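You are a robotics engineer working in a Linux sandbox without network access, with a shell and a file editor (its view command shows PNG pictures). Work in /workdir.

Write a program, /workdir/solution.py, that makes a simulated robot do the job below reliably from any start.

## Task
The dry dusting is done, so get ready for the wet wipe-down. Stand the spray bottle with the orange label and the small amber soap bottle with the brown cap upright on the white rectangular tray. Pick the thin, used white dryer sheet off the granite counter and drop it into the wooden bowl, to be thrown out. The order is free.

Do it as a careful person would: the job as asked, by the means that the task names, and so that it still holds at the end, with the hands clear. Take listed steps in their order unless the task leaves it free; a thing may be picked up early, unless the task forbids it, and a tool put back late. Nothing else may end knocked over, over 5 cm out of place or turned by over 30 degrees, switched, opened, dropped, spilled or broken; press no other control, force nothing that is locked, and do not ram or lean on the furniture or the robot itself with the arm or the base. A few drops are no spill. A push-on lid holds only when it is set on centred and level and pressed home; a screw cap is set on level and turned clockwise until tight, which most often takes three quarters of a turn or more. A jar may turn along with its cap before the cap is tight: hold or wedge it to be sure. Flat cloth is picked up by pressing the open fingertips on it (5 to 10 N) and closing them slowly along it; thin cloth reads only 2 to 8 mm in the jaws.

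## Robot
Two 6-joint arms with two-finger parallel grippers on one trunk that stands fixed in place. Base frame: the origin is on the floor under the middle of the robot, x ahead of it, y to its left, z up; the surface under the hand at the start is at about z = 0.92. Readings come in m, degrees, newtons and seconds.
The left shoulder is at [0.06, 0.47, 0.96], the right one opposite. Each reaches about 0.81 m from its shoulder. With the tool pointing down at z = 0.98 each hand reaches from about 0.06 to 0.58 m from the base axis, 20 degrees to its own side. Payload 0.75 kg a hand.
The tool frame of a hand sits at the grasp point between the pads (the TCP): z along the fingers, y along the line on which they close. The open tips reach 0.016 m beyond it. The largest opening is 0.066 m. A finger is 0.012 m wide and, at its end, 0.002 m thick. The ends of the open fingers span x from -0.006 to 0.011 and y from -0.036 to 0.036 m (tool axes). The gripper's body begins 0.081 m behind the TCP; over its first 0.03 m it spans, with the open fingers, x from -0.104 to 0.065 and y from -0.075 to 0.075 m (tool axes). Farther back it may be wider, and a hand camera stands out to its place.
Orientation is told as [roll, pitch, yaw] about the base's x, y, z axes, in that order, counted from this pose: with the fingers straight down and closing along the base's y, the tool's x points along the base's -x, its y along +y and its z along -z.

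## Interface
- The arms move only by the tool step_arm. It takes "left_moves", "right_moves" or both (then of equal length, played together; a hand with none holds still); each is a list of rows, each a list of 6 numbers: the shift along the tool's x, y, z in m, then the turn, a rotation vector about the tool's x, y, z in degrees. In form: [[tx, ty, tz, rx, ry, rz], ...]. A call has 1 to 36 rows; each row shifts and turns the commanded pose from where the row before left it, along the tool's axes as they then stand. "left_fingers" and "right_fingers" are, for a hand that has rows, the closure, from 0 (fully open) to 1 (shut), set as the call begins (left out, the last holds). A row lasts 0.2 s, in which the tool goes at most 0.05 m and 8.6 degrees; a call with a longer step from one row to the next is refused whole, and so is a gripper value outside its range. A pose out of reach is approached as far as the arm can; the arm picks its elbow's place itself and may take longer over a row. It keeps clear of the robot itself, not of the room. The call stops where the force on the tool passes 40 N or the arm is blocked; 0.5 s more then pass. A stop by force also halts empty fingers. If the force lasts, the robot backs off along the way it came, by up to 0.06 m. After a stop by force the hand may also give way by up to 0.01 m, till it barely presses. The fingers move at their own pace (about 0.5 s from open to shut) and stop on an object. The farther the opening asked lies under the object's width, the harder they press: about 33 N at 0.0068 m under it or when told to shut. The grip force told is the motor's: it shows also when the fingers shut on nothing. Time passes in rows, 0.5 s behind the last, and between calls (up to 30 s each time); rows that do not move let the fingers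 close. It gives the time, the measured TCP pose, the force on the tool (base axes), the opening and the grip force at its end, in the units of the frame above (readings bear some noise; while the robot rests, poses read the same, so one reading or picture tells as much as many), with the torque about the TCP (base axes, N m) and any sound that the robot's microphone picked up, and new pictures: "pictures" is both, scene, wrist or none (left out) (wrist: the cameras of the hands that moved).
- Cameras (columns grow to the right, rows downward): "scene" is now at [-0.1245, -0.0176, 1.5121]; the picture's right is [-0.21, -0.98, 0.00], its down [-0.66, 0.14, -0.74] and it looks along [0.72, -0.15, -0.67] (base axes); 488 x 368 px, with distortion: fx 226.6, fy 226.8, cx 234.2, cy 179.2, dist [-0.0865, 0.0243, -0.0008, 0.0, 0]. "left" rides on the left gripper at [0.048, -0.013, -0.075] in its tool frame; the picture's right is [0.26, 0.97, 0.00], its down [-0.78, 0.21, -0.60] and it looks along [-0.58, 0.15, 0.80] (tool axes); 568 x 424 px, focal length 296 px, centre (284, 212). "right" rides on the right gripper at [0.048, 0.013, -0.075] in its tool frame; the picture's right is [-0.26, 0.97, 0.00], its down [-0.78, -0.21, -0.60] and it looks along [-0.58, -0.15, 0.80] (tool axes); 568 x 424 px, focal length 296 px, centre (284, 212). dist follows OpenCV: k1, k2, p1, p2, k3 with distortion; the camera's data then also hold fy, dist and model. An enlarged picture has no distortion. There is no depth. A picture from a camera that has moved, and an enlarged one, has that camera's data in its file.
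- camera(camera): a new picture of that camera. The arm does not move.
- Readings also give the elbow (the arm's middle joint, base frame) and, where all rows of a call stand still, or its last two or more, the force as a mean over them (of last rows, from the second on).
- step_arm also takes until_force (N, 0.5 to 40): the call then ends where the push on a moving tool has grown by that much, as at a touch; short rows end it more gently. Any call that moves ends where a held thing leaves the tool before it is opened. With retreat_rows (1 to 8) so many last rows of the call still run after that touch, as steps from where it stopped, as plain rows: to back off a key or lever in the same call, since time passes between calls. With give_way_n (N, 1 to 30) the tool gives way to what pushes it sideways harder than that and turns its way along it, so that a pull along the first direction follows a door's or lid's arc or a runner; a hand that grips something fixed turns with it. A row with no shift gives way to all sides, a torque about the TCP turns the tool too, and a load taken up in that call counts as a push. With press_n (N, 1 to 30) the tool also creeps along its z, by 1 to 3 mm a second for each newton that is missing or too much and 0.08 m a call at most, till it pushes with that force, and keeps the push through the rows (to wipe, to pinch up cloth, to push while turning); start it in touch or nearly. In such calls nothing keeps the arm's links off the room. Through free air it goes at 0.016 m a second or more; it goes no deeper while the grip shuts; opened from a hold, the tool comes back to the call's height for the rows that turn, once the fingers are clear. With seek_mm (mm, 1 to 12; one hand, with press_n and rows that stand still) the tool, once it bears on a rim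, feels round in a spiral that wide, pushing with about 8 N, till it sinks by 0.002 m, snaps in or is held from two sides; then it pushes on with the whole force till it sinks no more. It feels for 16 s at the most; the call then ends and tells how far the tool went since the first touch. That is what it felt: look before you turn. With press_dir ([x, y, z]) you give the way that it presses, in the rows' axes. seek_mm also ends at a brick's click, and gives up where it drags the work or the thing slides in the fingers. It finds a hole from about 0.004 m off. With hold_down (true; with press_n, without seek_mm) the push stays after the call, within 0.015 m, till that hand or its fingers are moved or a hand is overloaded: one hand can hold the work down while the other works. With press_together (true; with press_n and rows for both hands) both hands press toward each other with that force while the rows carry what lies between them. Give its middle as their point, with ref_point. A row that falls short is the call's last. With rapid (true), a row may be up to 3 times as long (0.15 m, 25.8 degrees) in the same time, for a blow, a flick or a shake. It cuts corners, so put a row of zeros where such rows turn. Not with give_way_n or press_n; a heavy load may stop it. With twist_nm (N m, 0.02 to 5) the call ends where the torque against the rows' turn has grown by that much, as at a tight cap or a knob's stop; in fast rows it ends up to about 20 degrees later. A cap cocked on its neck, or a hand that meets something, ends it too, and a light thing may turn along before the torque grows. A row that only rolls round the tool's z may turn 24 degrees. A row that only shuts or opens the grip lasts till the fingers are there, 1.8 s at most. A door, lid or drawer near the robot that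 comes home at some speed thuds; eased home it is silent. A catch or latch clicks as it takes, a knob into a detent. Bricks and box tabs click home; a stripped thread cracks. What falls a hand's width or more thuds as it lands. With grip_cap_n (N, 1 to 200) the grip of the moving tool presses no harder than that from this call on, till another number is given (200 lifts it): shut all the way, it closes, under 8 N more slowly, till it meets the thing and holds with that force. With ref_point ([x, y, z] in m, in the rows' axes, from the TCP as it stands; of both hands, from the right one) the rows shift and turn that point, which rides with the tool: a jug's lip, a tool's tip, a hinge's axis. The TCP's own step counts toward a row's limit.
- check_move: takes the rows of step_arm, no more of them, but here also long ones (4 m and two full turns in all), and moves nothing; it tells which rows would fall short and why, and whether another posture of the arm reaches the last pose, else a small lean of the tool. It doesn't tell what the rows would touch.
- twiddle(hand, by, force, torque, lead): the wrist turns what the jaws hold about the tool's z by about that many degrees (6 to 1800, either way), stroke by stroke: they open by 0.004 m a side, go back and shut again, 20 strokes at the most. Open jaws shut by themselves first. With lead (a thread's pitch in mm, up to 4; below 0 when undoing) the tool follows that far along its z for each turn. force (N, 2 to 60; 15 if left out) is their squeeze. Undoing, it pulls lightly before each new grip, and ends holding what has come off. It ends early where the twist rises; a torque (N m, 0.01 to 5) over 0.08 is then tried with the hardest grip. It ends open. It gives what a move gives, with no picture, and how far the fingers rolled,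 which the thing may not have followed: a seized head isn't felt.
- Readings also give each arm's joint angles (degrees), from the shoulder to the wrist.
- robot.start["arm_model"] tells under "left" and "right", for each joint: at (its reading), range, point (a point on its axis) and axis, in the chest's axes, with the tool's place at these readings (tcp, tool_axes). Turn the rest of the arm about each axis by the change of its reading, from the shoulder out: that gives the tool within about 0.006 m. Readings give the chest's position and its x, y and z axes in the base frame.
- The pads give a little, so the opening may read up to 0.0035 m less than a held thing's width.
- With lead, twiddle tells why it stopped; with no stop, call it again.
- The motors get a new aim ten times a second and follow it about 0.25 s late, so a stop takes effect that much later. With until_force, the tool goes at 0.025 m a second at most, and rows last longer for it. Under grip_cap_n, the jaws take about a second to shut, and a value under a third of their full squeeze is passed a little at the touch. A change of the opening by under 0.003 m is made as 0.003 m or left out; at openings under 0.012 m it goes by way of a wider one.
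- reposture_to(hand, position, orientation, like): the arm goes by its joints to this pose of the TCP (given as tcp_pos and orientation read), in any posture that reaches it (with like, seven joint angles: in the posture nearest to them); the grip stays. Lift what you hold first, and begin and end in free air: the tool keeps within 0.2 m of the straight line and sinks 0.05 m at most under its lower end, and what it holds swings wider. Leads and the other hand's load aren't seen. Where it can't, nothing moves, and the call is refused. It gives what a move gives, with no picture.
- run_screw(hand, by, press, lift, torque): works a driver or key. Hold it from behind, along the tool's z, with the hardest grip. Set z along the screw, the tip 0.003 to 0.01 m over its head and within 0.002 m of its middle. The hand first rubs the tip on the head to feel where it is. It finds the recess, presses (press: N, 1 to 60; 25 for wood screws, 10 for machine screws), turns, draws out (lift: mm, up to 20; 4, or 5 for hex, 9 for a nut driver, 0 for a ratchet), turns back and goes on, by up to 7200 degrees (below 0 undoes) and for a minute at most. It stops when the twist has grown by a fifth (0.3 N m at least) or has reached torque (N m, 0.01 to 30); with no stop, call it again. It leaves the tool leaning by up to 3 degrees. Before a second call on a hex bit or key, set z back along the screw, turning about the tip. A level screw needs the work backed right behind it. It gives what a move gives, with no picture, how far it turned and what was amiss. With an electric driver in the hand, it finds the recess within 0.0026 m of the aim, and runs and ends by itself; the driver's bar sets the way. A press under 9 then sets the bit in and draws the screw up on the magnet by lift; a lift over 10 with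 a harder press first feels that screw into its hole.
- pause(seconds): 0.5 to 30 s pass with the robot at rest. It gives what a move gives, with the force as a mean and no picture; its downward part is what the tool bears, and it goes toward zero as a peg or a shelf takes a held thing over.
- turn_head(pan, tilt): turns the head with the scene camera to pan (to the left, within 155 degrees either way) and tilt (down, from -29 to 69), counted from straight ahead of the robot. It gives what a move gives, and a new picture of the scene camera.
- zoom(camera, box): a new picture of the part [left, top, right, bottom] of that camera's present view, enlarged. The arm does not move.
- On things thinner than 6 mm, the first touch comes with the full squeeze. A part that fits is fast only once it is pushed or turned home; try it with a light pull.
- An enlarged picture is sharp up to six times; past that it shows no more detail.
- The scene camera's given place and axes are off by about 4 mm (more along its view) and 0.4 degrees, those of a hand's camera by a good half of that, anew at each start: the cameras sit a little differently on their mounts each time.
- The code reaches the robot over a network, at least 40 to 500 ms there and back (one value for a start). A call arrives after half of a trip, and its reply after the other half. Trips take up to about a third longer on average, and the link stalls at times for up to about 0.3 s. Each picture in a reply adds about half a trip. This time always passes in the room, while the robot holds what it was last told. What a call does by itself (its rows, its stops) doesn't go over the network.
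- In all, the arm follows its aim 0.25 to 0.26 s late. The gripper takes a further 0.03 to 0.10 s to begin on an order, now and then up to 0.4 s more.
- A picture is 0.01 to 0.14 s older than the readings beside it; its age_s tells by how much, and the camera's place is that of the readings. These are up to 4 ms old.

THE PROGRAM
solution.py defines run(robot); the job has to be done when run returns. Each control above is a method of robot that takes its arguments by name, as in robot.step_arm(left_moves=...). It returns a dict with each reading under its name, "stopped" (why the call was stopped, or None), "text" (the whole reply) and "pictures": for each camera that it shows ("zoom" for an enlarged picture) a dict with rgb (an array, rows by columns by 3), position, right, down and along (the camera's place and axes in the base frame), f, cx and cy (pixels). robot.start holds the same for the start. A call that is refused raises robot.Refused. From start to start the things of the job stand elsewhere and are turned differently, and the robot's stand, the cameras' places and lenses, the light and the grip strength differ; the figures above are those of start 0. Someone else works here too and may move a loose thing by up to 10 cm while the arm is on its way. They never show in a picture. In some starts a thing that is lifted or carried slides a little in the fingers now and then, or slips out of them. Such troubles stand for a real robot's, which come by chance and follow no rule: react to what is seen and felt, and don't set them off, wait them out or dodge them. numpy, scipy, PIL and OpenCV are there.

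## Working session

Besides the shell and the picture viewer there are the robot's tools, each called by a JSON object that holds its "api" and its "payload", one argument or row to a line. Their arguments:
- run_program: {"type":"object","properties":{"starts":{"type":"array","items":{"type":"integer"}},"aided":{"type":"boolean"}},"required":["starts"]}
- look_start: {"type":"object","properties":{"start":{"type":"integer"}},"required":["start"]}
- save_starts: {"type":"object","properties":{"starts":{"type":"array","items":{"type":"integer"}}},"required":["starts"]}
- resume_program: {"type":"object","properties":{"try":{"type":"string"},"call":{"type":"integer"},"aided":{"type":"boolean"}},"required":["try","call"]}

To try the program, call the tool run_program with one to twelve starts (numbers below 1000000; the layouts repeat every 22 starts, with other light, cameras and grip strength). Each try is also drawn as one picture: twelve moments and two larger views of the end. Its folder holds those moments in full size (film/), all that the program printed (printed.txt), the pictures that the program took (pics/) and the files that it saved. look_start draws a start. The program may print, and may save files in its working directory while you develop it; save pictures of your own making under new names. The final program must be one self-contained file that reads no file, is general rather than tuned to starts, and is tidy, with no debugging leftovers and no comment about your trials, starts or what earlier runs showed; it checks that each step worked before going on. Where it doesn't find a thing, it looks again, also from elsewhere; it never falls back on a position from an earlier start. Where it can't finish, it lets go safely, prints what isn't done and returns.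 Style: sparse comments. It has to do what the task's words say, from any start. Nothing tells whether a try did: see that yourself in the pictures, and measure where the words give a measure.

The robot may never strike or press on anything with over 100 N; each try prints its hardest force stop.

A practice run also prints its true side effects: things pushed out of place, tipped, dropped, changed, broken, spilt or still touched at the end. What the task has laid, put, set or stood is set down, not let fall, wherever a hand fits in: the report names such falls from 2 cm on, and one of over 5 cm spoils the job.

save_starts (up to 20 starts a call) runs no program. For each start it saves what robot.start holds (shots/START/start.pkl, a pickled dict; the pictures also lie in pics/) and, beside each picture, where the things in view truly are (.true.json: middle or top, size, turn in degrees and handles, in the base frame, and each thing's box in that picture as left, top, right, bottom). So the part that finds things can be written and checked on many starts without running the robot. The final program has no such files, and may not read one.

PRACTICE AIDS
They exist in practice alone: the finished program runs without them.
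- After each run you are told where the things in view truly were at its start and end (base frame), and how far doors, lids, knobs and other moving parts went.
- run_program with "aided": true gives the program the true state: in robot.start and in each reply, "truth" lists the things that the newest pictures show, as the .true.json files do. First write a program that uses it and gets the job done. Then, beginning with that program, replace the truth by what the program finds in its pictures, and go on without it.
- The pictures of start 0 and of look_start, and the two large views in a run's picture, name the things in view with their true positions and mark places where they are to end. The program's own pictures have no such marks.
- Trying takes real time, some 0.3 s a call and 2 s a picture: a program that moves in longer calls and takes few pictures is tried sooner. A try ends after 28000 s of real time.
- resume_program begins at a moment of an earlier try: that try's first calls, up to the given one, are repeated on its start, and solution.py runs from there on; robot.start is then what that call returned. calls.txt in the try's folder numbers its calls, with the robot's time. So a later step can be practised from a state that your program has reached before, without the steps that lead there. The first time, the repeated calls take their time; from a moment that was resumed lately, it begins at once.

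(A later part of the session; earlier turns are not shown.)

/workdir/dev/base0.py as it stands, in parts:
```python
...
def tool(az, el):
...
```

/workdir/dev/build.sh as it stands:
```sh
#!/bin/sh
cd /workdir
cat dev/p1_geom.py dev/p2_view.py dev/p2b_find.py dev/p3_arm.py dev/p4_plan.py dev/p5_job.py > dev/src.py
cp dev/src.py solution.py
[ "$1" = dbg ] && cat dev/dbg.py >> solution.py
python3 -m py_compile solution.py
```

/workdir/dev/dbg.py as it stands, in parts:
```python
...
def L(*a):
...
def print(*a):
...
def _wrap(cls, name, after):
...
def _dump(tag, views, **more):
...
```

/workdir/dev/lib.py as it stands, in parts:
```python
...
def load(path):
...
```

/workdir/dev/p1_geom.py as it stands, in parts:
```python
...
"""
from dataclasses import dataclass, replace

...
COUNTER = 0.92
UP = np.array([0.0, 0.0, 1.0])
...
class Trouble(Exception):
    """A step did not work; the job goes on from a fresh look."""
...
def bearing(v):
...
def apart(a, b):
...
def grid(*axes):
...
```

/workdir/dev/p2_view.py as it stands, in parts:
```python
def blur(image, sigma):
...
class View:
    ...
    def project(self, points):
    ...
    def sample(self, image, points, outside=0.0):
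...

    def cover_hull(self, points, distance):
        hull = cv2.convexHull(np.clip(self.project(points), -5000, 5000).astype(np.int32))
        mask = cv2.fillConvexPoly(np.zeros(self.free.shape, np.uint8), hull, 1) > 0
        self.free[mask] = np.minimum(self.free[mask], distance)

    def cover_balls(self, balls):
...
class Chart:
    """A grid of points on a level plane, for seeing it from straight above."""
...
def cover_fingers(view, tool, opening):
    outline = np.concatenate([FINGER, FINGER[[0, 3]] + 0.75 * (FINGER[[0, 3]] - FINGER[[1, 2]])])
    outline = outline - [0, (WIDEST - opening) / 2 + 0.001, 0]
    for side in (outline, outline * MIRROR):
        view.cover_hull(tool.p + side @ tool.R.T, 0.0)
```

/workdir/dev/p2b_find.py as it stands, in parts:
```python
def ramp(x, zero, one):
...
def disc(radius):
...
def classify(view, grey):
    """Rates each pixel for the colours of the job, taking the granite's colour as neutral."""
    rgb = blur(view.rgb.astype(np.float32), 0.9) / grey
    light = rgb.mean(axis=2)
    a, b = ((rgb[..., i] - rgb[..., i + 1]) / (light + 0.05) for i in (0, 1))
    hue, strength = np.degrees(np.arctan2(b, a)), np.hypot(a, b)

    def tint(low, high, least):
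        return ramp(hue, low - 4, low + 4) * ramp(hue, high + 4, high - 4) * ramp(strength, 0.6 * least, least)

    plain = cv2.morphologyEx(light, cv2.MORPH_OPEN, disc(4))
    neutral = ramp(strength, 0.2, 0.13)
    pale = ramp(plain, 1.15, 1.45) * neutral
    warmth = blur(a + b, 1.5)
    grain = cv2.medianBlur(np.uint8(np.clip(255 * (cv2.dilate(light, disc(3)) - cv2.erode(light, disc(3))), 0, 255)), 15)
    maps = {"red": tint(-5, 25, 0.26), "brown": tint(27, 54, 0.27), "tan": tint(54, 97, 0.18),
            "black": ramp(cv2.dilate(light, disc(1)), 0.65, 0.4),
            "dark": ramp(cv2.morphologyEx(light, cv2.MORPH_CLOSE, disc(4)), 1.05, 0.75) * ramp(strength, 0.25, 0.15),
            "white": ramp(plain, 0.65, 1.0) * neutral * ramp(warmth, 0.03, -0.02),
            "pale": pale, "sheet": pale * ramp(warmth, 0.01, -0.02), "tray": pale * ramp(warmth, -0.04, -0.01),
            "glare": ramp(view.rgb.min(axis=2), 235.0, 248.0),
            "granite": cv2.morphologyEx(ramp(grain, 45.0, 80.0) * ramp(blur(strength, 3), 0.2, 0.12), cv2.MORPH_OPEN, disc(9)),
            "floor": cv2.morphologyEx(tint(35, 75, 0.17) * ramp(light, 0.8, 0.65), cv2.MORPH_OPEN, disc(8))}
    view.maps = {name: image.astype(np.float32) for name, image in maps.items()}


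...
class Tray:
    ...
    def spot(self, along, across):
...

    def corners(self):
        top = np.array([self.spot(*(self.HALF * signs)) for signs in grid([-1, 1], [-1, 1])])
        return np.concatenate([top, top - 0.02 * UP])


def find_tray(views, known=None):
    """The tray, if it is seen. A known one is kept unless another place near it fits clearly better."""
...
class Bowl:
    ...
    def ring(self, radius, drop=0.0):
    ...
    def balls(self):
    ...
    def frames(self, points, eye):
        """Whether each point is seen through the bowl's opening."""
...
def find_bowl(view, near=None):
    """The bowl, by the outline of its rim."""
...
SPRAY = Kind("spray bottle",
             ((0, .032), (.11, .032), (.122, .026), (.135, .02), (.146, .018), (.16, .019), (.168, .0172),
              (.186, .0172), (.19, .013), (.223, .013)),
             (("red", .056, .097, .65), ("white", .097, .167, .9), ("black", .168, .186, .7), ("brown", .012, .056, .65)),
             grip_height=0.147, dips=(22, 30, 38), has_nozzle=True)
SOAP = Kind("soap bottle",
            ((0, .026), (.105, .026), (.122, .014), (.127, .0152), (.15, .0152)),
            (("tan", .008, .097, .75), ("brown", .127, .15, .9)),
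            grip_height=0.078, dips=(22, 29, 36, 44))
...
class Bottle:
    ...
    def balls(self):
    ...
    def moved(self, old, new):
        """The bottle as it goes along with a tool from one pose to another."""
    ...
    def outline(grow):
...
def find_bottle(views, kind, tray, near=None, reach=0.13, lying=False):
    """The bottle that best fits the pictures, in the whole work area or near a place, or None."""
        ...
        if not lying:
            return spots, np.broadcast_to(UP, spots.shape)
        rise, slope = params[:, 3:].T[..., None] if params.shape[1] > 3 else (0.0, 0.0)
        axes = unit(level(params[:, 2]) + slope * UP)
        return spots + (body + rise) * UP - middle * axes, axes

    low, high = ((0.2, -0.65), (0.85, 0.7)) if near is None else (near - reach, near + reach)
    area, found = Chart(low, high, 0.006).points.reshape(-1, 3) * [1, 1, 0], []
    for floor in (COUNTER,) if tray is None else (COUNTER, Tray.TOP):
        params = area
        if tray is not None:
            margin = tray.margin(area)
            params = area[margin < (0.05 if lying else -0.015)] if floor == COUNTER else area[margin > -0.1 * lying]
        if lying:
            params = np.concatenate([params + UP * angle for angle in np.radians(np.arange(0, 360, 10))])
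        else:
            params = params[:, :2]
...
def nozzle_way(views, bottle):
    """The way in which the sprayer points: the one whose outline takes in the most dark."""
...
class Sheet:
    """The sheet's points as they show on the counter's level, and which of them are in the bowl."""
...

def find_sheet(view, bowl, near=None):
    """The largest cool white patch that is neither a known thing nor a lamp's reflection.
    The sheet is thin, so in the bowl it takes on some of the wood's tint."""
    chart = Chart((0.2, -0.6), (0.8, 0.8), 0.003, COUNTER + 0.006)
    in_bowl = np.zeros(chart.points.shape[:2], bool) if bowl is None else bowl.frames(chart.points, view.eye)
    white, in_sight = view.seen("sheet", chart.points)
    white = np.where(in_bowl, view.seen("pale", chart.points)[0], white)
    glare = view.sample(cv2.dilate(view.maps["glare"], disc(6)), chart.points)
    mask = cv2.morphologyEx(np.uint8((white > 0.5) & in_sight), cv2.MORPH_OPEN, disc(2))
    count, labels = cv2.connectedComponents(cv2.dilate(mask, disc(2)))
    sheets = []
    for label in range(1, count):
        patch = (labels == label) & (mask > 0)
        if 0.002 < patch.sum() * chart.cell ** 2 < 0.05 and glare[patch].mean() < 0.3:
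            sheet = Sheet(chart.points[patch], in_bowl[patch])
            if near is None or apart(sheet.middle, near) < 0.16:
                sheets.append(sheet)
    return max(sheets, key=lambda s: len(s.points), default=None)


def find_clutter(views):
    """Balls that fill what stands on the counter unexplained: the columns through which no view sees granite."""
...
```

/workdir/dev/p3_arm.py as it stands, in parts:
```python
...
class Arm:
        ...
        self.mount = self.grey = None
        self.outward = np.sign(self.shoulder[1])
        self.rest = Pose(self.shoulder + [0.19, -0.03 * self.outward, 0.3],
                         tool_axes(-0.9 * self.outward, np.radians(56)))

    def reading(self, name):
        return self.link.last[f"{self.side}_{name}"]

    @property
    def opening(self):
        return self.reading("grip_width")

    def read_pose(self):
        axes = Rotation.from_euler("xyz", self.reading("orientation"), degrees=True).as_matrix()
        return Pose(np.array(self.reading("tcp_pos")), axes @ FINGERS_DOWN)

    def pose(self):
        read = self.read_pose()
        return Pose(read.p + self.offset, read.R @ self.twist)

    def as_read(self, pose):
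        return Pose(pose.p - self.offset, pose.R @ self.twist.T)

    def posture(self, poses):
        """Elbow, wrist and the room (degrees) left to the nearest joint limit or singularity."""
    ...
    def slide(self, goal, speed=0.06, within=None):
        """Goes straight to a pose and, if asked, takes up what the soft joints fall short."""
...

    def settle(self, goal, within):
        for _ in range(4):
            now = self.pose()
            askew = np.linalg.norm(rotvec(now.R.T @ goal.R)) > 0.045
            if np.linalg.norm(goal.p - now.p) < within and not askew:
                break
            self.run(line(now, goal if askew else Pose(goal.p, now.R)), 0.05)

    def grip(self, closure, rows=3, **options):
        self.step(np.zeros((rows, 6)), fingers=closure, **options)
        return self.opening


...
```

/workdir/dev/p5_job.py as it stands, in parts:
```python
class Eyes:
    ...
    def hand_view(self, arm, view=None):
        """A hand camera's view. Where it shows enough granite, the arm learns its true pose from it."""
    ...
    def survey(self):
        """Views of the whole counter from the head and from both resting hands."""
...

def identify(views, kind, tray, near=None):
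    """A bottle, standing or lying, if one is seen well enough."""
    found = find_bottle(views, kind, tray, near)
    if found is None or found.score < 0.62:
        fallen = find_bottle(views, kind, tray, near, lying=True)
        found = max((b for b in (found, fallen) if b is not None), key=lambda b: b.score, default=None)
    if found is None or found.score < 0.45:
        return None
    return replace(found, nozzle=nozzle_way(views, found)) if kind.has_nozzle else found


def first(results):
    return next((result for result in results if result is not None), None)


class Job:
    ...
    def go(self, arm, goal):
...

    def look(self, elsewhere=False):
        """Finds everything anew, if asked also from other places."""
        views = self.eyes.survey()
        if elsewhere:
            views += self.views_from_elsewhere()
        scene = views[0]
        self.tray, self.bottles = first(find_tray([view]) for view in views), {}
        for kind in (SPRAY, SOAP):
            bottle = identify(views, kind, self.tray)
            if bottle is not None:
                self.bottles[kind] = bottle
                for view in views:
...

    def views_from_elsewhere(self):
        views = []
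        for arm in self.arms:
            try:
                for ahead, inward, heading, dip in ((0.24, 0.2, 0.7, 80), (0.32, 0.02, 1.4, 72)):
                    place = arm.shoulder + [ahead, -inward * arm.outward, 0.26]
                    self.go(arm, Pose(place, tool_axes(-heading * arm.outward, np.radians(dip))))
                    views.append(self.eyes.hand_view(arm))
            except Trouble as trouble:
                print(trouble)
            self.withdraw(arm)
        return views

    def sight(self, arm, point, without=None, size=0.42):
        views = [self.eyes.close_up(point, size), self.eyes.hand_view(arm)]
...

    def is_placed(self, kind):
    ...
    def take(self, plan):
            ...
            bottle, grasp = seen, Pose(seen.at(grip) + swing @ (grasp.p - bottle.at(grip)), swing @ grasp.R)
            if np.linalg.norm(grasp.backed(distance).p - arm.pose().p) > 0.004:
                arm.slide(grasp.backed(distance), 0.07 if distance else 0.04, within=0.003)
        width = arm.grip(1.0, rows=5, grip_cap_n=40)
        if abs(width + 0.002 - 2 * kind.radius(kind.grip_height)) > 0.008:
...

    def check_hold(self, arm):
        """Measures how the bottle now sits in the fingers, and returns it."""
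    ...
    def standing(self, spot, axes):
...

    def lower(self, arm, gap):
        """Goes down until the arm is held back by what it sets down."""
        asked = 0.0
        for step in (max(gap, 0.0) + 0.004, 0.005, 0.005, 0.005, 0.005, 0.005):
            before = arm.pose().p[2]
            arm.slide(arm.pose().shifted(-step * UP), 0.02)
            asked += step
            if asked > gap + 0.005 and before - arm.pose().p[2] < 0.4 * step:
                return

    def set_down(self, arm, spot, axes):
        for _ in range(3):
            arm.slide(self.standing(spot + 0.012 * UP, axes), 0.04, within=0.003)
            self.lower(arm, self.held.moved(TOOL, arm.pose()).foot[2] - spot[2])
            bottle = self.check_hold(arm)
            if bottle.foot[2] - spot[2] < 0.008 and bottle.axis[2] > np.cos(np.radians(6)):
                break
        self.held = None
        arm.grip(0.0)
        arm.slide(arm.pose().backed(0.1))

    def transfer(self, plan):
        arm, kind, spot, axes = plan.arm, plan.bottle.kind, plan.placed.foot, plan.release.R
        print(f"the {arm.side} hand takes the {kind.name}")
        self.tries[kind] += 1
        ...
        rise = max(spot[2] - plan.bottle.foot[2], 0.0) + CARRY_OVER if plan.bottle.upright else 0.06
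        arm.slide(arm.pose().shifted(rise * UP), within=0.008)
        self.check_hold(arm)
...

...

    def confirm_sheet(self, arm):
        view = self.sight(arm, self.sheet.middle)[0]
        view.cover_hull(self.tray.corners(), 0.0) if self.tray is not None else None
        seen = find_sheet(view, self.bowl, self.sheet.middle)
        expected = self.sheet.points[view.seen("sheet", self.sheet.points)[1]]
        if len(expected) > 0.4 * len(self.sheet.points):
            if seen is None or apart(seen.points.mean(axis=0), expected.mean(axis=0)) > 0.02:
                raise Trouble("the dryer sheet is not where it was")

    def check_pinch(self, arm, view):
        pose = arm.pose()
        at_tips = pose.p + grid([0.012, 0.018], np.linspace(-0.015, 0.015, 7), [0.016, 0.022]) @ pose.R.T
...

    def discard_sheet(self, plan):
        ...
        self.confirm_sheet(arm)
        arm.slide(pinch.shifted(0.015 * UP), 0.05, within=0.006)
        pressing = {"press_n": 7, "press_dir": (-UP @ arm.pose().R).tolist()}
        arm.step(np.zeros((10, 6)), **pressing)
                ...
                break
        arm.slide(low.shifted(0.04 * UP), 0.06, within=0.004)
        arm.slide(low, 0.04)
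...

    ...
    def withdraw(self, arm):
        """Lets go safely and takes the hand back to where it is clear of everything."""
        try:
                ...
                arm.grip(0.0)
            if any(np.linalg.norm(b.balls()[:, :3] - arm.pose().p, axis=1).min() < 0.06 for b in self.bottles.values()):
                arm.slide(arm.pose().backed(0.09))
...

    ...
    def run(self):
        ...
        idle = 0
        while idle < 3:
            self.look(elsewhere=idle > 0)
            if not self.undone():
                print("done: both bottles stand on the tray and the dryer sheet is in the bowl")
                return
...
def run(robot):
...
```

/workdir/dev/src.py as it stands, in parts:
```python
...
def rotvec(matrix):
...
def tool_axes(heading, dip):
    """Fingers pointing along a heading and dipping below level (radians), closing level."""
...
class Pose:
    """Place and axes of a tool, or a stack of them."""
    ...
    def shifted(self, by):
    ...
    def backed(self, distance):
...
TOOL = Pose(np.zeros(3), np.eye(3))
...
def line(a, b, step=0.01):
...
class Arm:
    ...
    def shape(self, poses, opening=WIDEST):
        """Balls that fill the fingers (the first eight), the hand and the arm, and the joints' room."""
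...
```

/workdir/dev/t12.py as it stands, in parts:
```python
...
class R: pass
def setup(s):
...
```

View /workdir/pics/a.png

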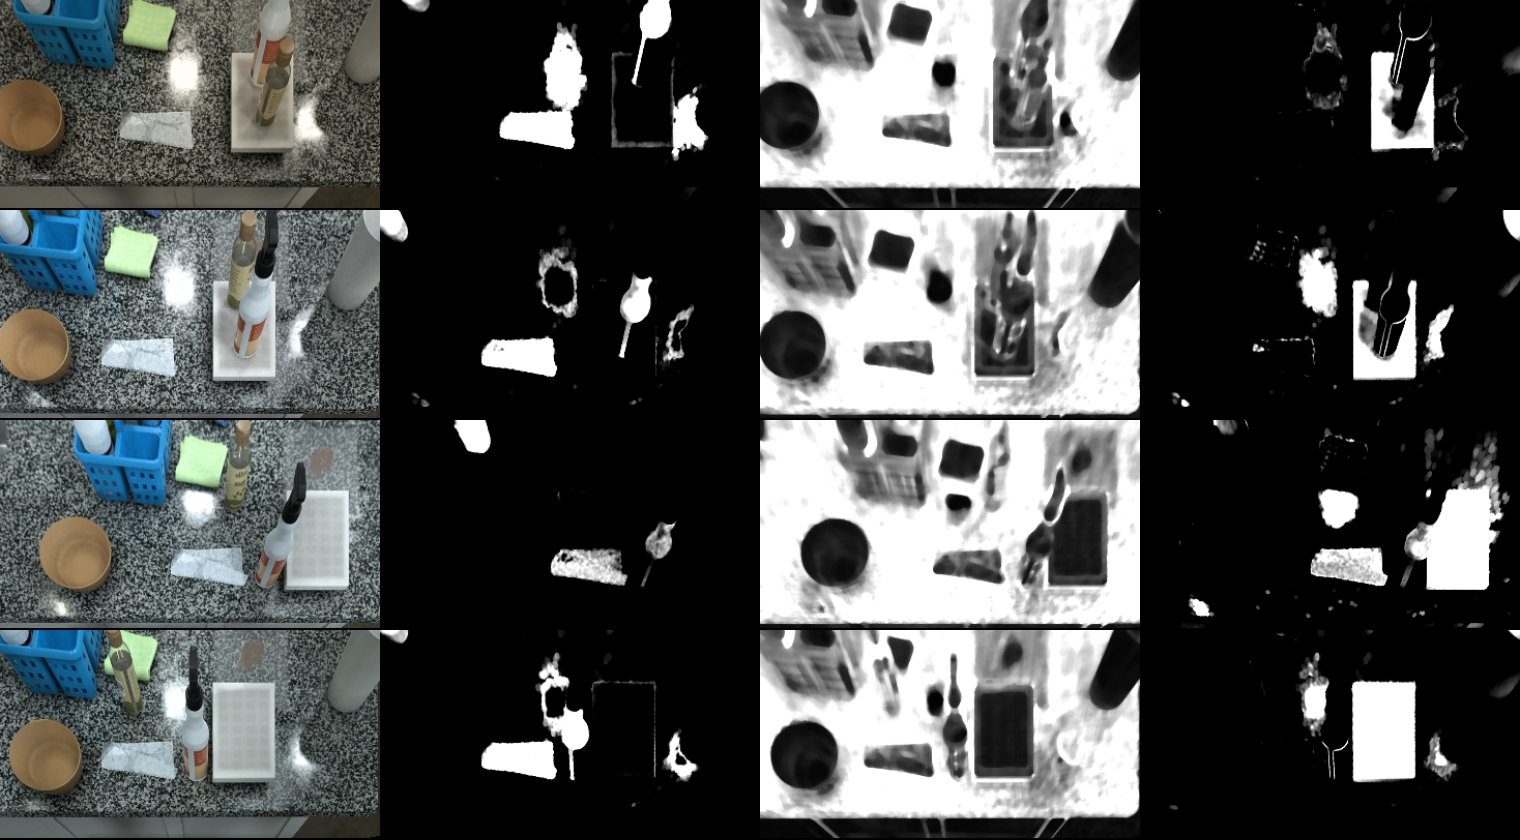

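```bash
cd /workdir/dev && python3 - <<'EOF'
s = open('p2b_find.py').read()
old = s[s.index('    maps = {"red"'):s.index('    view.maps = {name')]
new = '''    smooth = cv2.dilate(ramp(grain, 130.0, 95.0), disc(5))
    maps = {"red": tint(-5, 25, 0.26), "brown": tint(27, 54, 0.27), "tan": tint(54, 97, 0.18),
            "black": ramp(cv2.dilate(light, disc(1)), 0.65, 0.4),
            "dark": ramp(cv2.morphologyEx(light, cv2.MORPH_CLOSE, disc(4)), 1.05, 0.75) * ramp(strength, 0.25, 0.15),
            "white": ramp(plain, 0.65, 1.0) * neutral * ramp(warmth, 0.04, -0.005),
            "pale": pale * smooth, "tray": pale * smooth * ramp(warmth, -0.05, -0.015),
            "glare": ramp(view.rgb.min(axis=2), 230.0, 245.0),
            "granite": cv2.morphologyEx(ramp(grain, 45.0, 80.0) * ramp(blur(strength, 3), 0.2, 0.12), cv2.MORPH_OPEN, disc(9)),
            "floor": cv2.morphologyEx(tint(35, 75, 0.17) * ramp(light, 0.8, 0.65), cv2.MORPH_OPEN, disc(8))}
'''
s = s.replace(old, new)
old = s[s.index('def find_sheet'):s.index('    count, labels')]
new = '''def paleness(views, points):
    """How pale the first view sees these points, and where it can tell. Glare needs a second view."""
    pale, known = views[0].seen("pale", points)
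    shiny = views[0].sample(cv2.dilate(views[0].maps["glare"], disc(12)), points) > 0.5
    second = np.full(pale.shape, -1.0)
    for view in views[1:]:
        rating, in_sight = view.seen("pale", points)
        second = np.where(in_sight, np.maximum(second, rating), second)
    return np.where(shiny, np.minimum(pale, second), pale), known & ~(shiny & (second < 0))


def find_sheet(views, bowl, near=None):
    """The largest pale, smooth patch that is not a known thing."""
    chart = Chart((0.2, -0.55), (0.78, 0.75), 0.003, COUNTER + 0.006)
    in_bowl = np.zeros(chart.points.shape[:2], bool) if bowl is None else bowl.frames(chart.points, views[0].eye)
    pale, known = paleness(views, chart.points)
    mask = cv2.morphologyEx(np.uint8((pale > 0.5) & known), cv2.MORPH_OPEN, disc(2))
'''
s = s.replace(old, new)
s = s.replace('''        if 0.002 < patch.sum() * chart.cell ** 2 < 0.05 and glare[patch].mean() < 0.3:
            sheet = Sheet(chart.points[patch], in_bowl[patch])
''', '''        whole = not (patch[-2:].any() or patch[:, :2].any())
        if whole and 0.002 < patch.sum() * chart.cell ** 2 < 0.034:
            sheet = Sheet(chart.points[patch], in_bowl[patch])
''')
s = s.replace('''    def corners(self):
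        top = np.array([self.spot(*(self.HALF * signs)) for signs in grid([-1, 1], [-1, 1])])
        return np.concatenate([top, top - 0.02 * UP])''', '''    def outline(self):
        top = np.array([self.spot(*((self.HALF + 0.01) * signs)) for signs in grid([-1, 1], [-1, 1])])
        return np.concatenate([top, top - 0.025 * UP])''')
s = s.replace('''    for floor in (COUNTER,) if tray is None else (COUNTER, Tray.TOP):''', '''    for floor in (COUNTER, Tray.TOP):''')
open('p2b_find.py', 'w').write(s)

s = open('p2_view.py').read()
s = s.replace('''    def cover_hull(self, points, distance):
        hull = cv2.convexHull(np.clip(self.project(points), -5000, 5000).astype(np.int32))
        mask = cv2.fillConvexPoly(np.zeros(self.free.shape, np.uint8), hull, 1) > 0
        self.free[mask] = np.minimum(self.free[mask], distance)
''', '''    def cover_hull(self, points):
        if ((points - self.eye) @ self.axes[:, 2]).min() > 0.0:
            hull = cv2.convexHull(np.clip(self.project(points), -5000, 5000).astype(np.int32))
            self.free = cv2.fillConvexPoly(self.free.copy(), hull, 0.0)
''')
s = s.replace("view.cover_hull(tool.p + side @ tool.R.T, 0.0)", "view.cover_hull(tool.p + side @ tool.R.T)")
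open('p2_view.py', 'w').write(s)
s = open('p1_geom.py').read()
s = s.replace("from dataclasses", "from copy import copy\nfrom dataclasses")
open('p1_geom.py', 'w').write(s)

s = open('p5_job.py').read()
old = s[s.index("        scene = views[0]\n        self.tray, self.bottles"):s.index("    def views_from_elsewhere")]
new = '''        self.read_views(views)

    def read_views(self, views):
        bare = [copy(view) for view in views]
        find_bottles(bare, None, lying_too=False)
        self.tray = find_tray(bare) or first(find_tray([view]) for view in bare)
        self.bottles = find_bottles(views, self.tray)
        self.bowl = first(find_bowl(view) for view in views)
        if self.tray is not None:
            for view in views:
                view.cover_hull(self.tray.outline())
        leads = range(len(views) if len(views) > 3 else 1)
        self.sheet = first(find_sheet(views[i:] + views[:i], self.bowl) for i in leads)
        if self.sheet is not None:
            views[0].cover_hull(self.sheet.points)
        if self.bowl is not None:
            views[0].cover_hull(np.concatenate([self.bowl.ring(0.1), self.bowl.ring(0.07, 0.052)]))
        self.clutter = find_clutter(views)

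'''
s = s.replace(old, new)
old = s[s.index("def identify("):s.index("def first(")]
new = '''def find_bottles(views, tray, lying_too=True):
    """The bottles that are seen well enough, each then marked in the views as hiding what is behind it."""
    bottles = {}
    for kind in (SPRAY, SOAP):
        found = [find_bottle(views, kind, tray)]
        if lying_too and (found[0] is None or found[0].score < 0.7):
            found.append(find_bottle(views, kind, tray, lying=True))
        bottle = max((b for b in found if b is not None), key=lambda b: b.score + 0.1 * b.upright, default=None)
        if bottle is not None and bottle.score > 0.45:
            bottles[kind] = replace(bottle, nozzle=nozzle_way(views, bottle)) if kind.has_nozzle else bottle
            for view in views:
                view.cover_balls(bottles[kind].balls())
    return bottles


'''
s = s.replace(old, new)
old = s[s.index("    def confirm_sheet"):s.index("    def check_pinch")]
new = '''    def confirm_sheet(self, arm):
        views = self.sight(arm, self.sheet.middle)
        if self.tray is not None:
            views[0].cover_hull(self.tray.outline())
        seen = find_sheet(views, self.bowl, self.sheet.middle)
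        expected = self.sheet.points[paleness(views, self.sheet.points)[1]]
        if len(expected) > 0.4 * len(self.sheet.points):
            if seen is None or apart(seen.points.mean(axis=0), expected.mean(axis=0)) > 0.018:
                raise Trouble("the dryer sheet is not where it was")

'''
s = s.replace(old, new)
open('p5_job.py', 'w').write(s)
EOF
./build.sh dbg; cat > t16.py <<'EOF'
# perception regression over saved surveys: t16.py glob
import json, time, re
from lib import *
from t12 import setup
from multiprocessing import Pool
def one(f):
    start = int(re.search(r'start(\d+)', f).group(1)); J = setup(start % 22); T = copy(J); views, d = load(f); t = time.time()
    J.read_views(views); e = lambda a, b: ((a - b)[:2] * 1000).round().astype(int)
    o = f[14:-11] + (' tray None' if J.tray is None else f' tray {e(J.tray.middle, T.tray.middle)} {np.degrees(J.tray.yaw):.0f} {J.tray.score:.2f}')
    o += ' bowl None' if J.bowl is None else f' bowl {e(J.bowl.middle, T.bowl.middle)} {J.bowl.score:.2f}'
    for k in (SPRAY, SOAP):
        b = J.bottles.get(k); o += f' | {k.name[:4]} ' + ('NONE' if b is None else f"{'ON' if J.is_placed(k) else e(b.foot, T.bottles[k].foot)} {'' if b.upright else 'LYING '}{b.score:.2f}" + (f' n{np.degrees(bearing(b.nozzle)):.0f}' if k is SPRAY else ''))
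    o += ' | sheet ' + ('NONE' if J.sheet is None else f'{e(J.sheet.middle, T.sheet.middle)} {len(J.sheet.points)*9e-6:.4f} in {J.sheet.in_bowl.mean():.2f}')
    return o + f' {time.time()-t:.1f}s'
if __name__ == '__main__':
    fs = sorted(f for g in sys.argv[1:] for f in glob.glob(f'/workdir/runs/{g}_survey.pkl'))
    for o in Pool(2).map(one, fs): print(o)
EOF
export OMP_NUM_THREADS=1; python3 t16.py '006*/*' '007*/v0*' '007*/v1[0-2]*' '007_start25/v14*'
```

```text
006_start0/v011 tray [5 1] 0 0.76 bowl [-2  3] 1.00 | spra [1 0] 0.83 n4 | soap [2 0] 0.87 | sheet [-16   0] 0.0179 in 0.00 1.8s
006_start0/v046 tray [6 0] -0 0.78 bowl [-2  3] 1.00 | spra ON 0.79 n-36 | soap [3 0] 0.85 | sheet [-16   0] 0.0178 in 0.00 1.7s
006_start0/v083 tray [ 5 -1] -0 0.72 bowl [-2  3] 1.00 | spra ON 0.78 n-36 | soap ON 1.08 | sheet [-17   0] 0.0179 in 0.00 1.6s
006_start0/v115 tray [ 4 -1] -0 0.71 bowl [-2  3] 0.88 | spra ON 0.79 n-36 | soap ON 1.09 | sheet [ 36 267] 0.0154 in 0.96 1.7s
007_start23/v011 tray [2 0] 0 0.85 bowl [0 0] 1.00 | spra [ 1 -1] 0.85 n-6 | soap NONE | sheet [-9 -3] 0.0169 in 0.00 2.6s
007_start23/v060 tray [ 2 -1] 0 0.82 bowl [0 0] 1.00 | spra ON 0.75 n4 | soap [-1 -1] 1.02 | sheet [-14   0] 0.0172 in 0.00 1.8s
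007_start23/v098 tray [ 3 -2] 0 0.75 bowl [0 0] 1.00 | spra ON 0.80 n4 | soap ON 1.03 | sheet [-12   0] 0.0171 in 0.00 1.7s
007_start23/v125 tray [ 3 -2] 0 0.77 bowl [ 0 -2] 0.87 | spra ON 0.79 n4 | soap ON 1.02 | sheet [ 15 283] 0.0119 in 1.00 1.8s
007_start24/v011 tray [4 2] 0 0.85 bowl [1 0] 1.00 | spra [3 0] 0.86 n4 | soap [3 0] 0.98 | sheet [-16  -1] 0.0177 in 0.00 1.7s
007_start24/v052 tray [5 2] -0 0.86 bowl [1 0] 1.00 | spra ON 0.81 n-16 | soap [3 0] 0.99 | sheet [-11  -1] 0.0178 in 0.00 1.8s
007_start24/v089 tray [4 2] 1 0.84 bowl [1 0] 1.00 | spra ON 0.80 n-16 | soap ON 1.10 | sheet [-11  -1] 0.0178 in 0.00 1.7s
007_start24/v119 tray [ 5 -2] -0 0.83 bowl [ 1 -1] 0.85 | spra ON 0.79 n-16 | soap ON 1.07 | sheet [ 25 366] 0.0112 in 1.00 1.6s
007_start25/v011 tray [1 4] -1 0.84 bowl [-3  1] 1.00 | spra [0 2] 0.76 n4 | soap [-1  2] 0.91 | sheet [-10   1] 0.0178 in 0.00 1.8s
007_start25/v047 tray [1 3] 0 0.81 bowl [-3  1] 1.00 | spra ON 0.80 n-16 | soap [-1  2] 0.93 | sheet [-10   2] 0.0179 in 0.00 1.8s
007_start25/v112 tray [1 3] 0 0.78 bowl [-3  1] 1.00 | spra ON 0.75 n-16 | soap ON 0.96 | sheet [-10   2] 0.0179 in 0.00 1.6s
007_start25/v140 tray [1 4] 1 0.76 bowl [-3  1] 0.89 | spra ON 0.76 n-16 | soap ON 0.98 | sheet [-34 249] 0.0119 in 1.00 1.6s
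007_start26/v011 tray [ 5 -1] 0 0.77 bowl [ 1 -4] 1.00 | spra [ 0 -1] 0.83 n4 | soap [-1 -2] 0.99 | sheet [-8 -4] 0.0174 in 0.00 1.5s
007_start26/v060 tray [6 0] 0 0.73 bowl [ 1 -4] 1.00 | spra ON 0.89 n-26 | soap [-1 -2] 0.94 | sheet [-8 -3] 0.0174 in 0.00 1.5s
007_start26/v109 tray [5 0] 0 0.65 bowl [ 1 -4] 1.00 | spra ON 0.84 n-26 | soap ON 1.11 | sheet [-8 -4] 0.0175 in 0.00 1.4s
007_start26/v128 tray [ 5 -1] 0 0.64 bowl [ 1 -4] 1.00 | spra ON 0.80 n-26 | soap ON 1.11 | sheet [-8 -4] 0.0174 in 0.00 1.5s
007_start27/v011 tray [5 1] 0 0.75 bowl [-1 -2] 1.00 | spra [-2  1] 0.63 n4 | soap [3 1] 0.75 | sheet [-8 -2] 0.0175 in 0.00 2.9s
007_start27/v055 tray [5 2] 0 0.75 bowl [-1 -2] 1.00 | spra ON 0.81 n-26 | soap [-1  0] 0.78 | sheet [-9 -1] 0.0175 in 0.00 1.6s
007_start27/v098 tray [4 1] -0 0.73 bowl [-1 -2] 1.00 | spra ON 0.68 n-16 | soap ON 1.10 | sheet [-8 -1] 0.0176 in 0.00 2.9s
007_start27/v126 tray [4 2] 0 0.73 bowl [-1 -3] 0.88 | spra ON 0.69 n-16 | soap ON 1.08 | sheet [  5 248] 0.0123 in 1.00 3.0s
007_start28/v011 tray [7 2] -0 0.78 bowl [0 3] 1.00 | spra [3 1] 0.79 n4 | soap [2 2] 1.05 | sheet [-12   0] 0.0186 in 0.00 1.6s
007_start28/v051 tray [7 2] 0 0.77 bowl [0 3] 1.00 | spra ON 0.80 n-16 | soap [2 2] 1.03 | sheet [-12   1] 0.0185 in 0.00 1.6s
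007_start28/v096 tray [ 6 -1] 0 0.74 bowl [0 3] 1.00 | spra ON 0.78 n-16 | soap ON 1.09 | sheet [-11   1] 0.0183 in 0.00 1.5s
007_start28/v124 tray [6 0] -1 0.77 bowl [0 3] 0.80 | spra ON 0.78 n-16 | soap ON 1.09 | sheet [ 67 314] 0.0114 in 1.00 1.6s
```

```bash
cd /workdir && sed -n 11,58p runs/007_start23/log.txt | cut -c1-200 | grep -v "tray changed"
```

```text
[12 20s]   step left 12 {} [0.2717, 0.1305, 1.1564] F [-5.6, 9.2, -7.3] w 0.066 0.0  
[14 20s]   hand left off [-7.3 -5.8  6.7] twist [ 1.2 -2.8 -0.4] true [0.2644 0.1247 1.1631]
[14 20s] confirm spray bottle foot [0.3395 0.0295 0.92  ] axis [0. 0. 1.] noz [ 0.99 -0.11  0.  ] s 0.84
[15 24s]   step left 9 {} [0.3234, 0.068, 1.0999] F [-1.1, -0.7, 5.5] w 0.066 0.1  
[16 25s]   step left 1 {} [0.3256, 0.0709, 1.0909] F [1.1, -2.9, 6.0] w 0.066 0.0  
[17 26s]   step left 1 {} [0.3251, 0.0718, 1.089] F [3.8, -1.4, 0.3] w 0.066 0.0  
[18 28s]   step left 1 {} [0.3239, 0.0729, 1.0883] F [-0.8, 4.2, -6.8] w 0.066 0.2  
[19 29s]   step left 1 {} [0.3227, 0.0717, 1.0933] F [-0.5, 3.0, -7.9] w 0.066 0.0  
[21 29s]   hand left off [-6.3 -3.4  8.9] twist [ 0.6 -2.7 -0.9] true [0.3164 0.0683 1.1022]
[21 29s] confirm spray bottle foot [0.34  0.029 0.92 ] axis [0. 0. 1.] noz [ 0.99 -0.11  0.  ] s 0.89
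[22 33s]   step left 10 {} [0.3444, 0.0357, 1.068] F [-6.5, 12.1, -1.6] w 0.066 0.1  
[23 34s]   step left 2 {} [0.347, 0.0311, 1.0625] F [-1.6, 5.1, 3.2] w 0.066 0.1  
[24 35s]   step left 1 {} [0.3468, 0.0302, 1.0602] F [0.8, 0.8, 6.6] w 0.066 0.1  
[25 36s]   step left 1 {} [0.3455, 0.0316, 1.0541] F [1.9, -3.5, 6.1] w 0.066 0.1  
[26 37s]   step left 1 {} [0.3462, 0.033, 1.0528] F [-2.0, 1.6, -1.7] w 0.066 0.0  
[28 37s]   hand left off [-5.4 -2.8  8.8] twist [ 0.4 -2.8 -1. ] true [0.3408 0.0302 1.0616]
[28 37s] confirm spray bottle foot [0.34   0.0295 0.92  ] axis [0. 0. 1.] noz [ 0.99 -0.11  0.  ] s 0.84
[29 40s]   step left 1 {} [0.3459, 0.0329, 1.0579] F [-5.0, 8.8, -5.9] w 0.066 0.1  
[30 42s]   step left 5 {'grip_cap_n': 40, 'left_fingers': 1.0} [0.346, 0.0329, 1.0588] F [-4.6, 6.1, 0.0] w 0.0372 32.8  
[30 42s] took spray bottle foot [ 0.1157 -0.0008  0.0916] axis [-0.78 -0.   -0.62] noz [-0.39  0.78  0.49] s 0.84
[31 45s]   step left 8 {} [0.348, 0.0306, 1.1102] F [-2.0, 2.0, -11.4] w 0.0372 32.7  
[32 46s]   step left 3 {} [0.3474, 0.0316, 1.123] F [1.1, -2.2, -11.4] w 0.0372 33.0  
[34 46s]   hand left off [-6.  -3.5  8.8] twist [ 0.7 -2.8 -0.7] true [0.3414 0.0281 1.1318]
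[34 46s] hold spray bottle foot [ 0.1158 -0.0013  0.0907] axis [-0.78  0.02 -0.62] noz [-0.37  0.79  0.49] s 0.75 world [0.3358 0.0323 0.9849] [ 0.045 -0.019  0.999]
[36 51s]   step left 9 {} [0.3666, -0.0946, 1.1505] F [-2.9, 4.9, -1.7] w 0.0361 29.7  
[38 51s]   hand left off [-7.8 -4.1  9. ] twist [ 0.9 -2.7 -0.5] true [ 0.3588 -0.0987  1.1595]
[38 51s] hold spray bottle foot [ 0.1155 -0.0021  0.0913] axis [-0.77  0.03 -0.63] noz [-0.37  0.79  0.49] s 0.76 world [ 0.3632 -0.1015  1.0123] [-0.024  0.044  0.999]
[40 55s]   step left 7 {} [0.3709, -0.103, 1.1157] F [0.5, -2.5, 3.6] w 0.0361 29.4  
[41 56s]   step left 1 {} [0.3733, -0.1027, 1.1024] F [2.3, -7.2, 3.8] w 0.0361 29.4  
[42 58s]   step left 1 {} [0.3729, -0.1015, 1.1003] F [-7.9, 12.9, -10.7] w 0.0361 29.4  
[43 59s]   step left 2 {} [0.3724, -0.1001, 1.1126] F [-11.4, 18.9, -14.3] w 0.0361 29.3  
[44 60s]   step left 1 {} [0.3727, -0.1007, 1.1139] F [4.3, -6.4, 4.5] w 0.0361 29.4  
[45 62s]   step left 7 {} [0.3732, -0.1022, 1.0995] F [9.7, -19.1, 12.4] w 0.0361 29.4  
[46 63s]   step left 2 {} [0.3734, -0.1026, 1.0996] F [9.1, -17.2, 14.4] w 0.0361 28.9  
[48 63s]   hand left off [-7.4 -3.5  9.3] twist [ 0.8 -2.8 -0.7] true [ 0.366  -0.1061  1.1089]
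[48 63s] hold spray bottle foot [ 0.1132 -0.004   0.0965] axis [-0.73  0.04 -0.68] noz [-0.4   0.79  0.47] s 0.69 world [ 0.369  -0.1111  0.9602] [-0.03   0.077  0.997]
[49 67s]   step left 3 {'left_fingers': 0.0} [0.3734, -0.1026, 1.0996] F [-1.3, 2.5, -1.2] w 0.066 0.0  
[50 70s]   step left 11 {} [0.3379, -0.038, 1.1423] F [9.6, -17.6, 5.9] w 0.066 0.1  
[51 73s]   step left 10 {} [0.3034, 0.0225, 1.2027] F [7.5, -14.6, 7.1] w 0.066 0.0  
[52 77s]   step left 15 {} [0.2493, 0.4524, 1.2523] F [-4.5, -3.9, -11.9] w 0.066 0.2  
[60 77s]   hand left off [-0.6  0.1  5.4] twist [-2.3 -2.2  1.1] true [0.2487 0.4525 1.2577]
[60 77s]   hand right off [-2.1  0.8 -2.5] twist [-0.2 -0.1  0. ] true [ 0.2471 -0.4405  1.2588]
[60 77s]   find_bowl Bowl(middle=array([0.366, 0.463, 0.972]), score=1.0)
[60 77s]   find_sheet (array([0.3618, 0.1925, 0.92  ]), 0.018189, 0.0)
[60 77s] LOOK {'elsewhere': False} tray Tray(middle=array([ 0.421 , -0.1025,  0.959 ]), yaw=np.float64(0.002), score=0.9552042160925645) bowl Bowl(middle=array([0.366, 0.463, 0.972]), score=1.0) sheet
     spray bottle foot [ 0.368 -0.102  0.959] axis [0. 0. 1.] noz [1.   0.06 0.  ] s 0.74
```

```bash
cd /workdir/dev && python3 - <<'EOF'
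s = open('p2b_find.py').read()
old = s[s.index("    @property\n    def middle(self):\n        return np.r_[cv2.minEnclosingCircle"):s.index("    @property\n    def lengthwise")]
new = '''    @property
    def middle(self):
        mean = self.points.mean(axis=0)
        along = (self.points - mean) @ self.lengthwise
        return mean * [1, 1, 0] + COUNTER * UP + (along.min() + along.max()) / 2 * self.lengthwise

'''
s = s.replace(old, new)
open('p2b_find.py', 'w').write(s)

s = open('p3_arm.py').read()
old = s[s.index("    def settle(self"):s.index("    def grip(self")]
new = '''    def settle(self, goal, within):
        """Across the fingers the tolerance is halved. The other ways overshoot, so they get a part at a time."""
        for _ in range(5):
            now = self.pose()
            error, askew = (goal.p - now.p) @ goal.R, np.linalg.norm(rotvec(now.R.T @ goal.R)) > 0.05
            if np.linalg.norm(error * [1, 2, 1]) < within and not askew:
                break
            self.run(line(now, Pose(now.p + goal.R @ (error * [0.7, 1.0, 0.7]), goal.R if askew else now.R)), 0.05)

'''
s = s.replace(old, new)
open('p3_arm.py', 'w').write(s)

s = open('p5_job.py').read()
old = s[s.index("    def look(self"):s.index("        bare = [copy")]
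new = '''    def look(self, thorough=False):
        """Finds everything anew, from other places too if anything is in doubt."""
        views = self.eyes.survey()
        self.read_views(views)
        sure = [b for b in self.bottles.values() if b.upright and b.score > 0.55]
        if thorough or len(sure) < 2 or None in (self.tray and 1, self.bowl and 1, self.sheet and 1):
            self.read_views(views + self.views_from_elsewhere())

    def read_views(self, views):
        views = [copy(view) for view in views]
'''.replace("None in (self.tray and 1, self.bowl and 1, self.sheet and 1)", "not (self.tray and self.bowl and self.sheet)")
s = s.replace(old, new)
old = s[s.index("    def views_from_elsewhere"):s.index("    def sight(")]
new = '''    def views_from_elsewhere(self):
        views = []
        for arm in self.arms:
            for ahead, inward, heading, dip in ((0.2, 0.08, 0.9, 40), (0.24, 0.2, 0.7, 76), (0.33, 0.03, 1.3, 60)):
                place = arm.shoulder + [ahead, -inward * arm.outward, 0.29]
                try:
                    self.go(arm, Pose(place, tool_axes(-heading * arm.outward, np.radians(dip))))
                    views.append(self.eyes.hand_view(arm))
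                except Trouble as trouble:
                    print(trouble)
            self.withdraw(arm)
        return views

'''
s = s.replace(old, new)
s = s.replace('''            if np.linalg.norm(grasp.backed(distance).p - arm.pose().p) > 0.004:
                arm.slide(grasp.backed(distance), 0.07 if distance else 0.04, within=0.003)
''', '''            if np.linalg.norm(grasp.backed(distance).p - arm.pose().p) > 0.02:
                arm.slide(grasp.backed(distance), 0.07 if distance else 0.04)
            arm.settle(grasp.backed(distance), 0.0045 + 0.04 * distance)
''')
old = s[s.index("    def lower(self"):s.index("    def transfer(")]
new = '''    def lower(self, arm, gap):
        """Goes down until the arm is held back by what it sets down, then eases off."""
        asked = 0.0
        for step in (max(gap, 0.0) + 0.002, *[0.005] * 6):
            before = arm.pose().p[2]
            arm.slide(arm.pose().shifted(-step * UP), 0.025)
            asked += step
            if asked > gap + 0.005 and before - arm.pose().p[2] < 0.3 * step:
                break
        arm.slide(arm.pose().shifted(0.005 * UP))

    def set_down(self, arm, spot, axes):
        for _ in range(3):
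            arm.slide(self.standing(spot + 0.018 * UP, axes), 0.04, within=0.01)
            self.lower(arm, self.held.moved(TOOL, arm.pose()).foot[2] - spot[2])
            bottle = self.check_hold(arm)
            if bottle.foot[2] - spot[2] < 0.009 and bottle.axis[2] > np.cos(np.radians(7)):
                break
        self.held = None
        self.bottles[bottle.kind] = replace(bottle, axis=UP)
        arm.grip(0.0)
        arm.slide(arm.pose().backed(0.1))

'''
s = s.replace(old, new)
s = s.replace("arm.slide(arm.pose().shifted(rise * UP), within=0.008)", "arm.slide(arm.pose().shifted(rise * UP), within=0.012)")
s = s.replace("axis=1).min() < 0.06 for b", "axis=1).min() < 0.05 for b")
s = s.replace("within=0.006)\n        pressing", "within=0.01)\n        pressing").replace("0.06, within=0.004)", "0.06, within=0.008)")
s = s.replace('''        while idle < 3:
            self.look(elsewhere=idle > 0)''', '''        while idle < 2:
            self.look(thorough=idle > 0)''')
open('p5_job.py', 'w').write(s)
s = open('dbg.py').read()
s += '''_wrap(Job, 'views_from_elsewhere', lambda s, r: (_dump('else', r), L('ELSEWHERE', len(r))))
'''
open('dbg.py', 'w').write(s)
EOF
./build.sh dbg; cat > sum.py <<'EOF'
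# compact digest of run logs: sum.py glob
import sys, glob, re, numpy as np
for f in sorted(f for g in sys.argv[1:] for f in glob.glob(f'/workdir/runs/{g}/log.txt')):
    out = []; last = None
    for l in open(f):
        n = l[1:l.find(' ')]
        if '] took' in l or '] hold' in l:
            v = [np.array(x.split(), float) for x in re.findall(r'\[([-0-9. e]+)\]', l[l.find(']') + 1:])]
            h = -v[0] @ v[1]; a = np.degrees(np.arcsin(-v[1][2])); s = re.search(r' s ([0-9.]+)', l).group(1)
            if 'took' in l: out.append(f"\n   {l.split()[3]}@{n} h{h*1000:.0f} a{a:.0f}")
            else: out.append(f"> h{h*1000:.0f} a{a:.0f} s{s} z{(v[-2][2]-0.959)*1000:.0f} t{np.degrees(np.hypot(*v[-1][:2])):.0f}")
        elif '>>' in l and 'hand takes' not in l and 'done: both' not in l: out.append(f'\n   !{n} ' + l.split('>>')[1].strip())
        elif 'ELSEWHERE' in l: out.append(f'\n   elsewhere@{n}')
        elif 'tray changed True' in l: out.append(f'TRAYCHANGED@{n}')
        elif 'step' in l and re.search(r"[a-z]{4,} [a-z]{2,}", l[l.find(' w '):]): out.append(f'\n   ~{n} ' + l[l.find(' w '):].strip()[:150])
        elif "'grip_cap_n': 200" in l: out.append(f"\n   pinch@{n} " + l[l.find(' w '):].strip())
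        elif 'LOOK' in l: last = l
    print(f[14:-8], ' '.join(out), '| end', re.search(r'sheet (.*) clutter', last).group(1)[-14:])
EOF
python3 sum.py '007*'; python3 - <<'EOF'
from t12 import *
J=setup(0)
for ahead, inward, heading, dip in ((0.2, 0.08, 0.9, 40), (0.24, 0.2, 0.7, 76), (0.33, 0.03, 1.3, 60)):
    arm=J.arms[0]; print(arm.posture(Pose(arm.shoulder + [ahead, -inward * arm.outward, 0.29], tool_axes(-heading * arm.outward, np.radians(dip))))[2])
EOF
```

```text
007_start23 
   spray@30 h147 a38 > h147 a38 s0.75 z26 t3 > h147 a39 s0.76 z53 t3 > h148 a43 s0.69 z1 t5 
   soap@72 h78 a22 > h89 a24 s0.78 z23 t3 > h82 a24 s0.75 z71 t4 > h90 a23 s0.80 z-0 t1 
   pinch@105 w 0.0018 33.4 | end 00000001, 1.0)
007_start24 
   spray@22 h148 a39 > h149 a41 s0.77 z28 t1 > h148 a38 s0.93 z41 t2 > h150 a38 s0.90 z0 t1 
   soap@62 h80 a43 > h112 a44 s0.93 z-2 t2 > h113 a44 s1.10 z34 t3 > h112 a42 s1.11 z-0 t1 
   pinch@99 w 0.0022 10.0 | end 00000001, 1.0)
007_start25 
   spray@23 h149 a38 > h151 a41 s0.82 z20 t2 > h150 a41 s0.91 z9 t2 > h150 a41 s0.86 z-1 t0 
   soap@63 h77 a42 > h77 a45 s0.92 z30 t3 > h76 a43 s0.90 z48 t2 > h77 a49 s0.73 z3 t8 > h78 a44 s0.78 z1 t6 > h78 a32 s0.90 z2 t12 
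   pinch@120 w 0.002 22.9 | end 00000001, 1.0)
007_start26 
   spray@33 h148 a37 > h151 a39 s0.85 z22 t2 > h150 a39 s1.00 z45 t2 > h151 a37 s0.97 z-0 t1 
   soap@80 h77 a30 > h77 a33 s0.85 z25 t2 > h65 a31 s0.68 z64 t1 > h79 a30 s0.76 z-0 t4 
   pinch@116 w 0.0 12.1 
   !118 the dryer sheet is not in the fingers 
   pinch@135 w 0.0 11.4 
   !140 the dryer sheet is not in the fingers 
   pinch@157 w 0.0005 2.2 
   !162 the dryer sheet is not in the fingers 
   pinch@179 w 0.0 1.7 
   !181 the dryer sheet is not in the fingers 
   pinch@198 w 0.0 18.0 
   !200 the dryer sheet is not in the fingers 
   !246 not done: the dryer sheet is not seen in the bowl | end 0.037395, 0.0)
007_start27 
   spray@27 h145 a36 > h146 a38 s0.80 z34 t1 > h146 a38 s0.98 z33 t1 > h148 a38 s0.92 z0 t1 
   soap@70 h78 a43 > h79 a42 s0.82 z32 t1 > h79 a42 s1.00 z50 t4 > h80 a42 s0.96 z-1 t1 
   pinch@106 w 0.0022 12.5 | end 00000001, 1.0)
007_start28 
   spray@22 h148 a38 > h165 a41 s0.87 z9 t1 > h164 a41 s1.02 z47 t1 > h164 a39 s1.01 z3 t0 
   soap@67 h75 a35 > h77 a35 s0.95 z36 t1 > h76 a36 s0.97 z19 t1 > h76 a33 s1.05 z1 t0 
   pinch@103 w 0.002 32.8 | end 0.011421, 1.0)
16.875989866541452
10.381728760789699
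6.461925719694662
```

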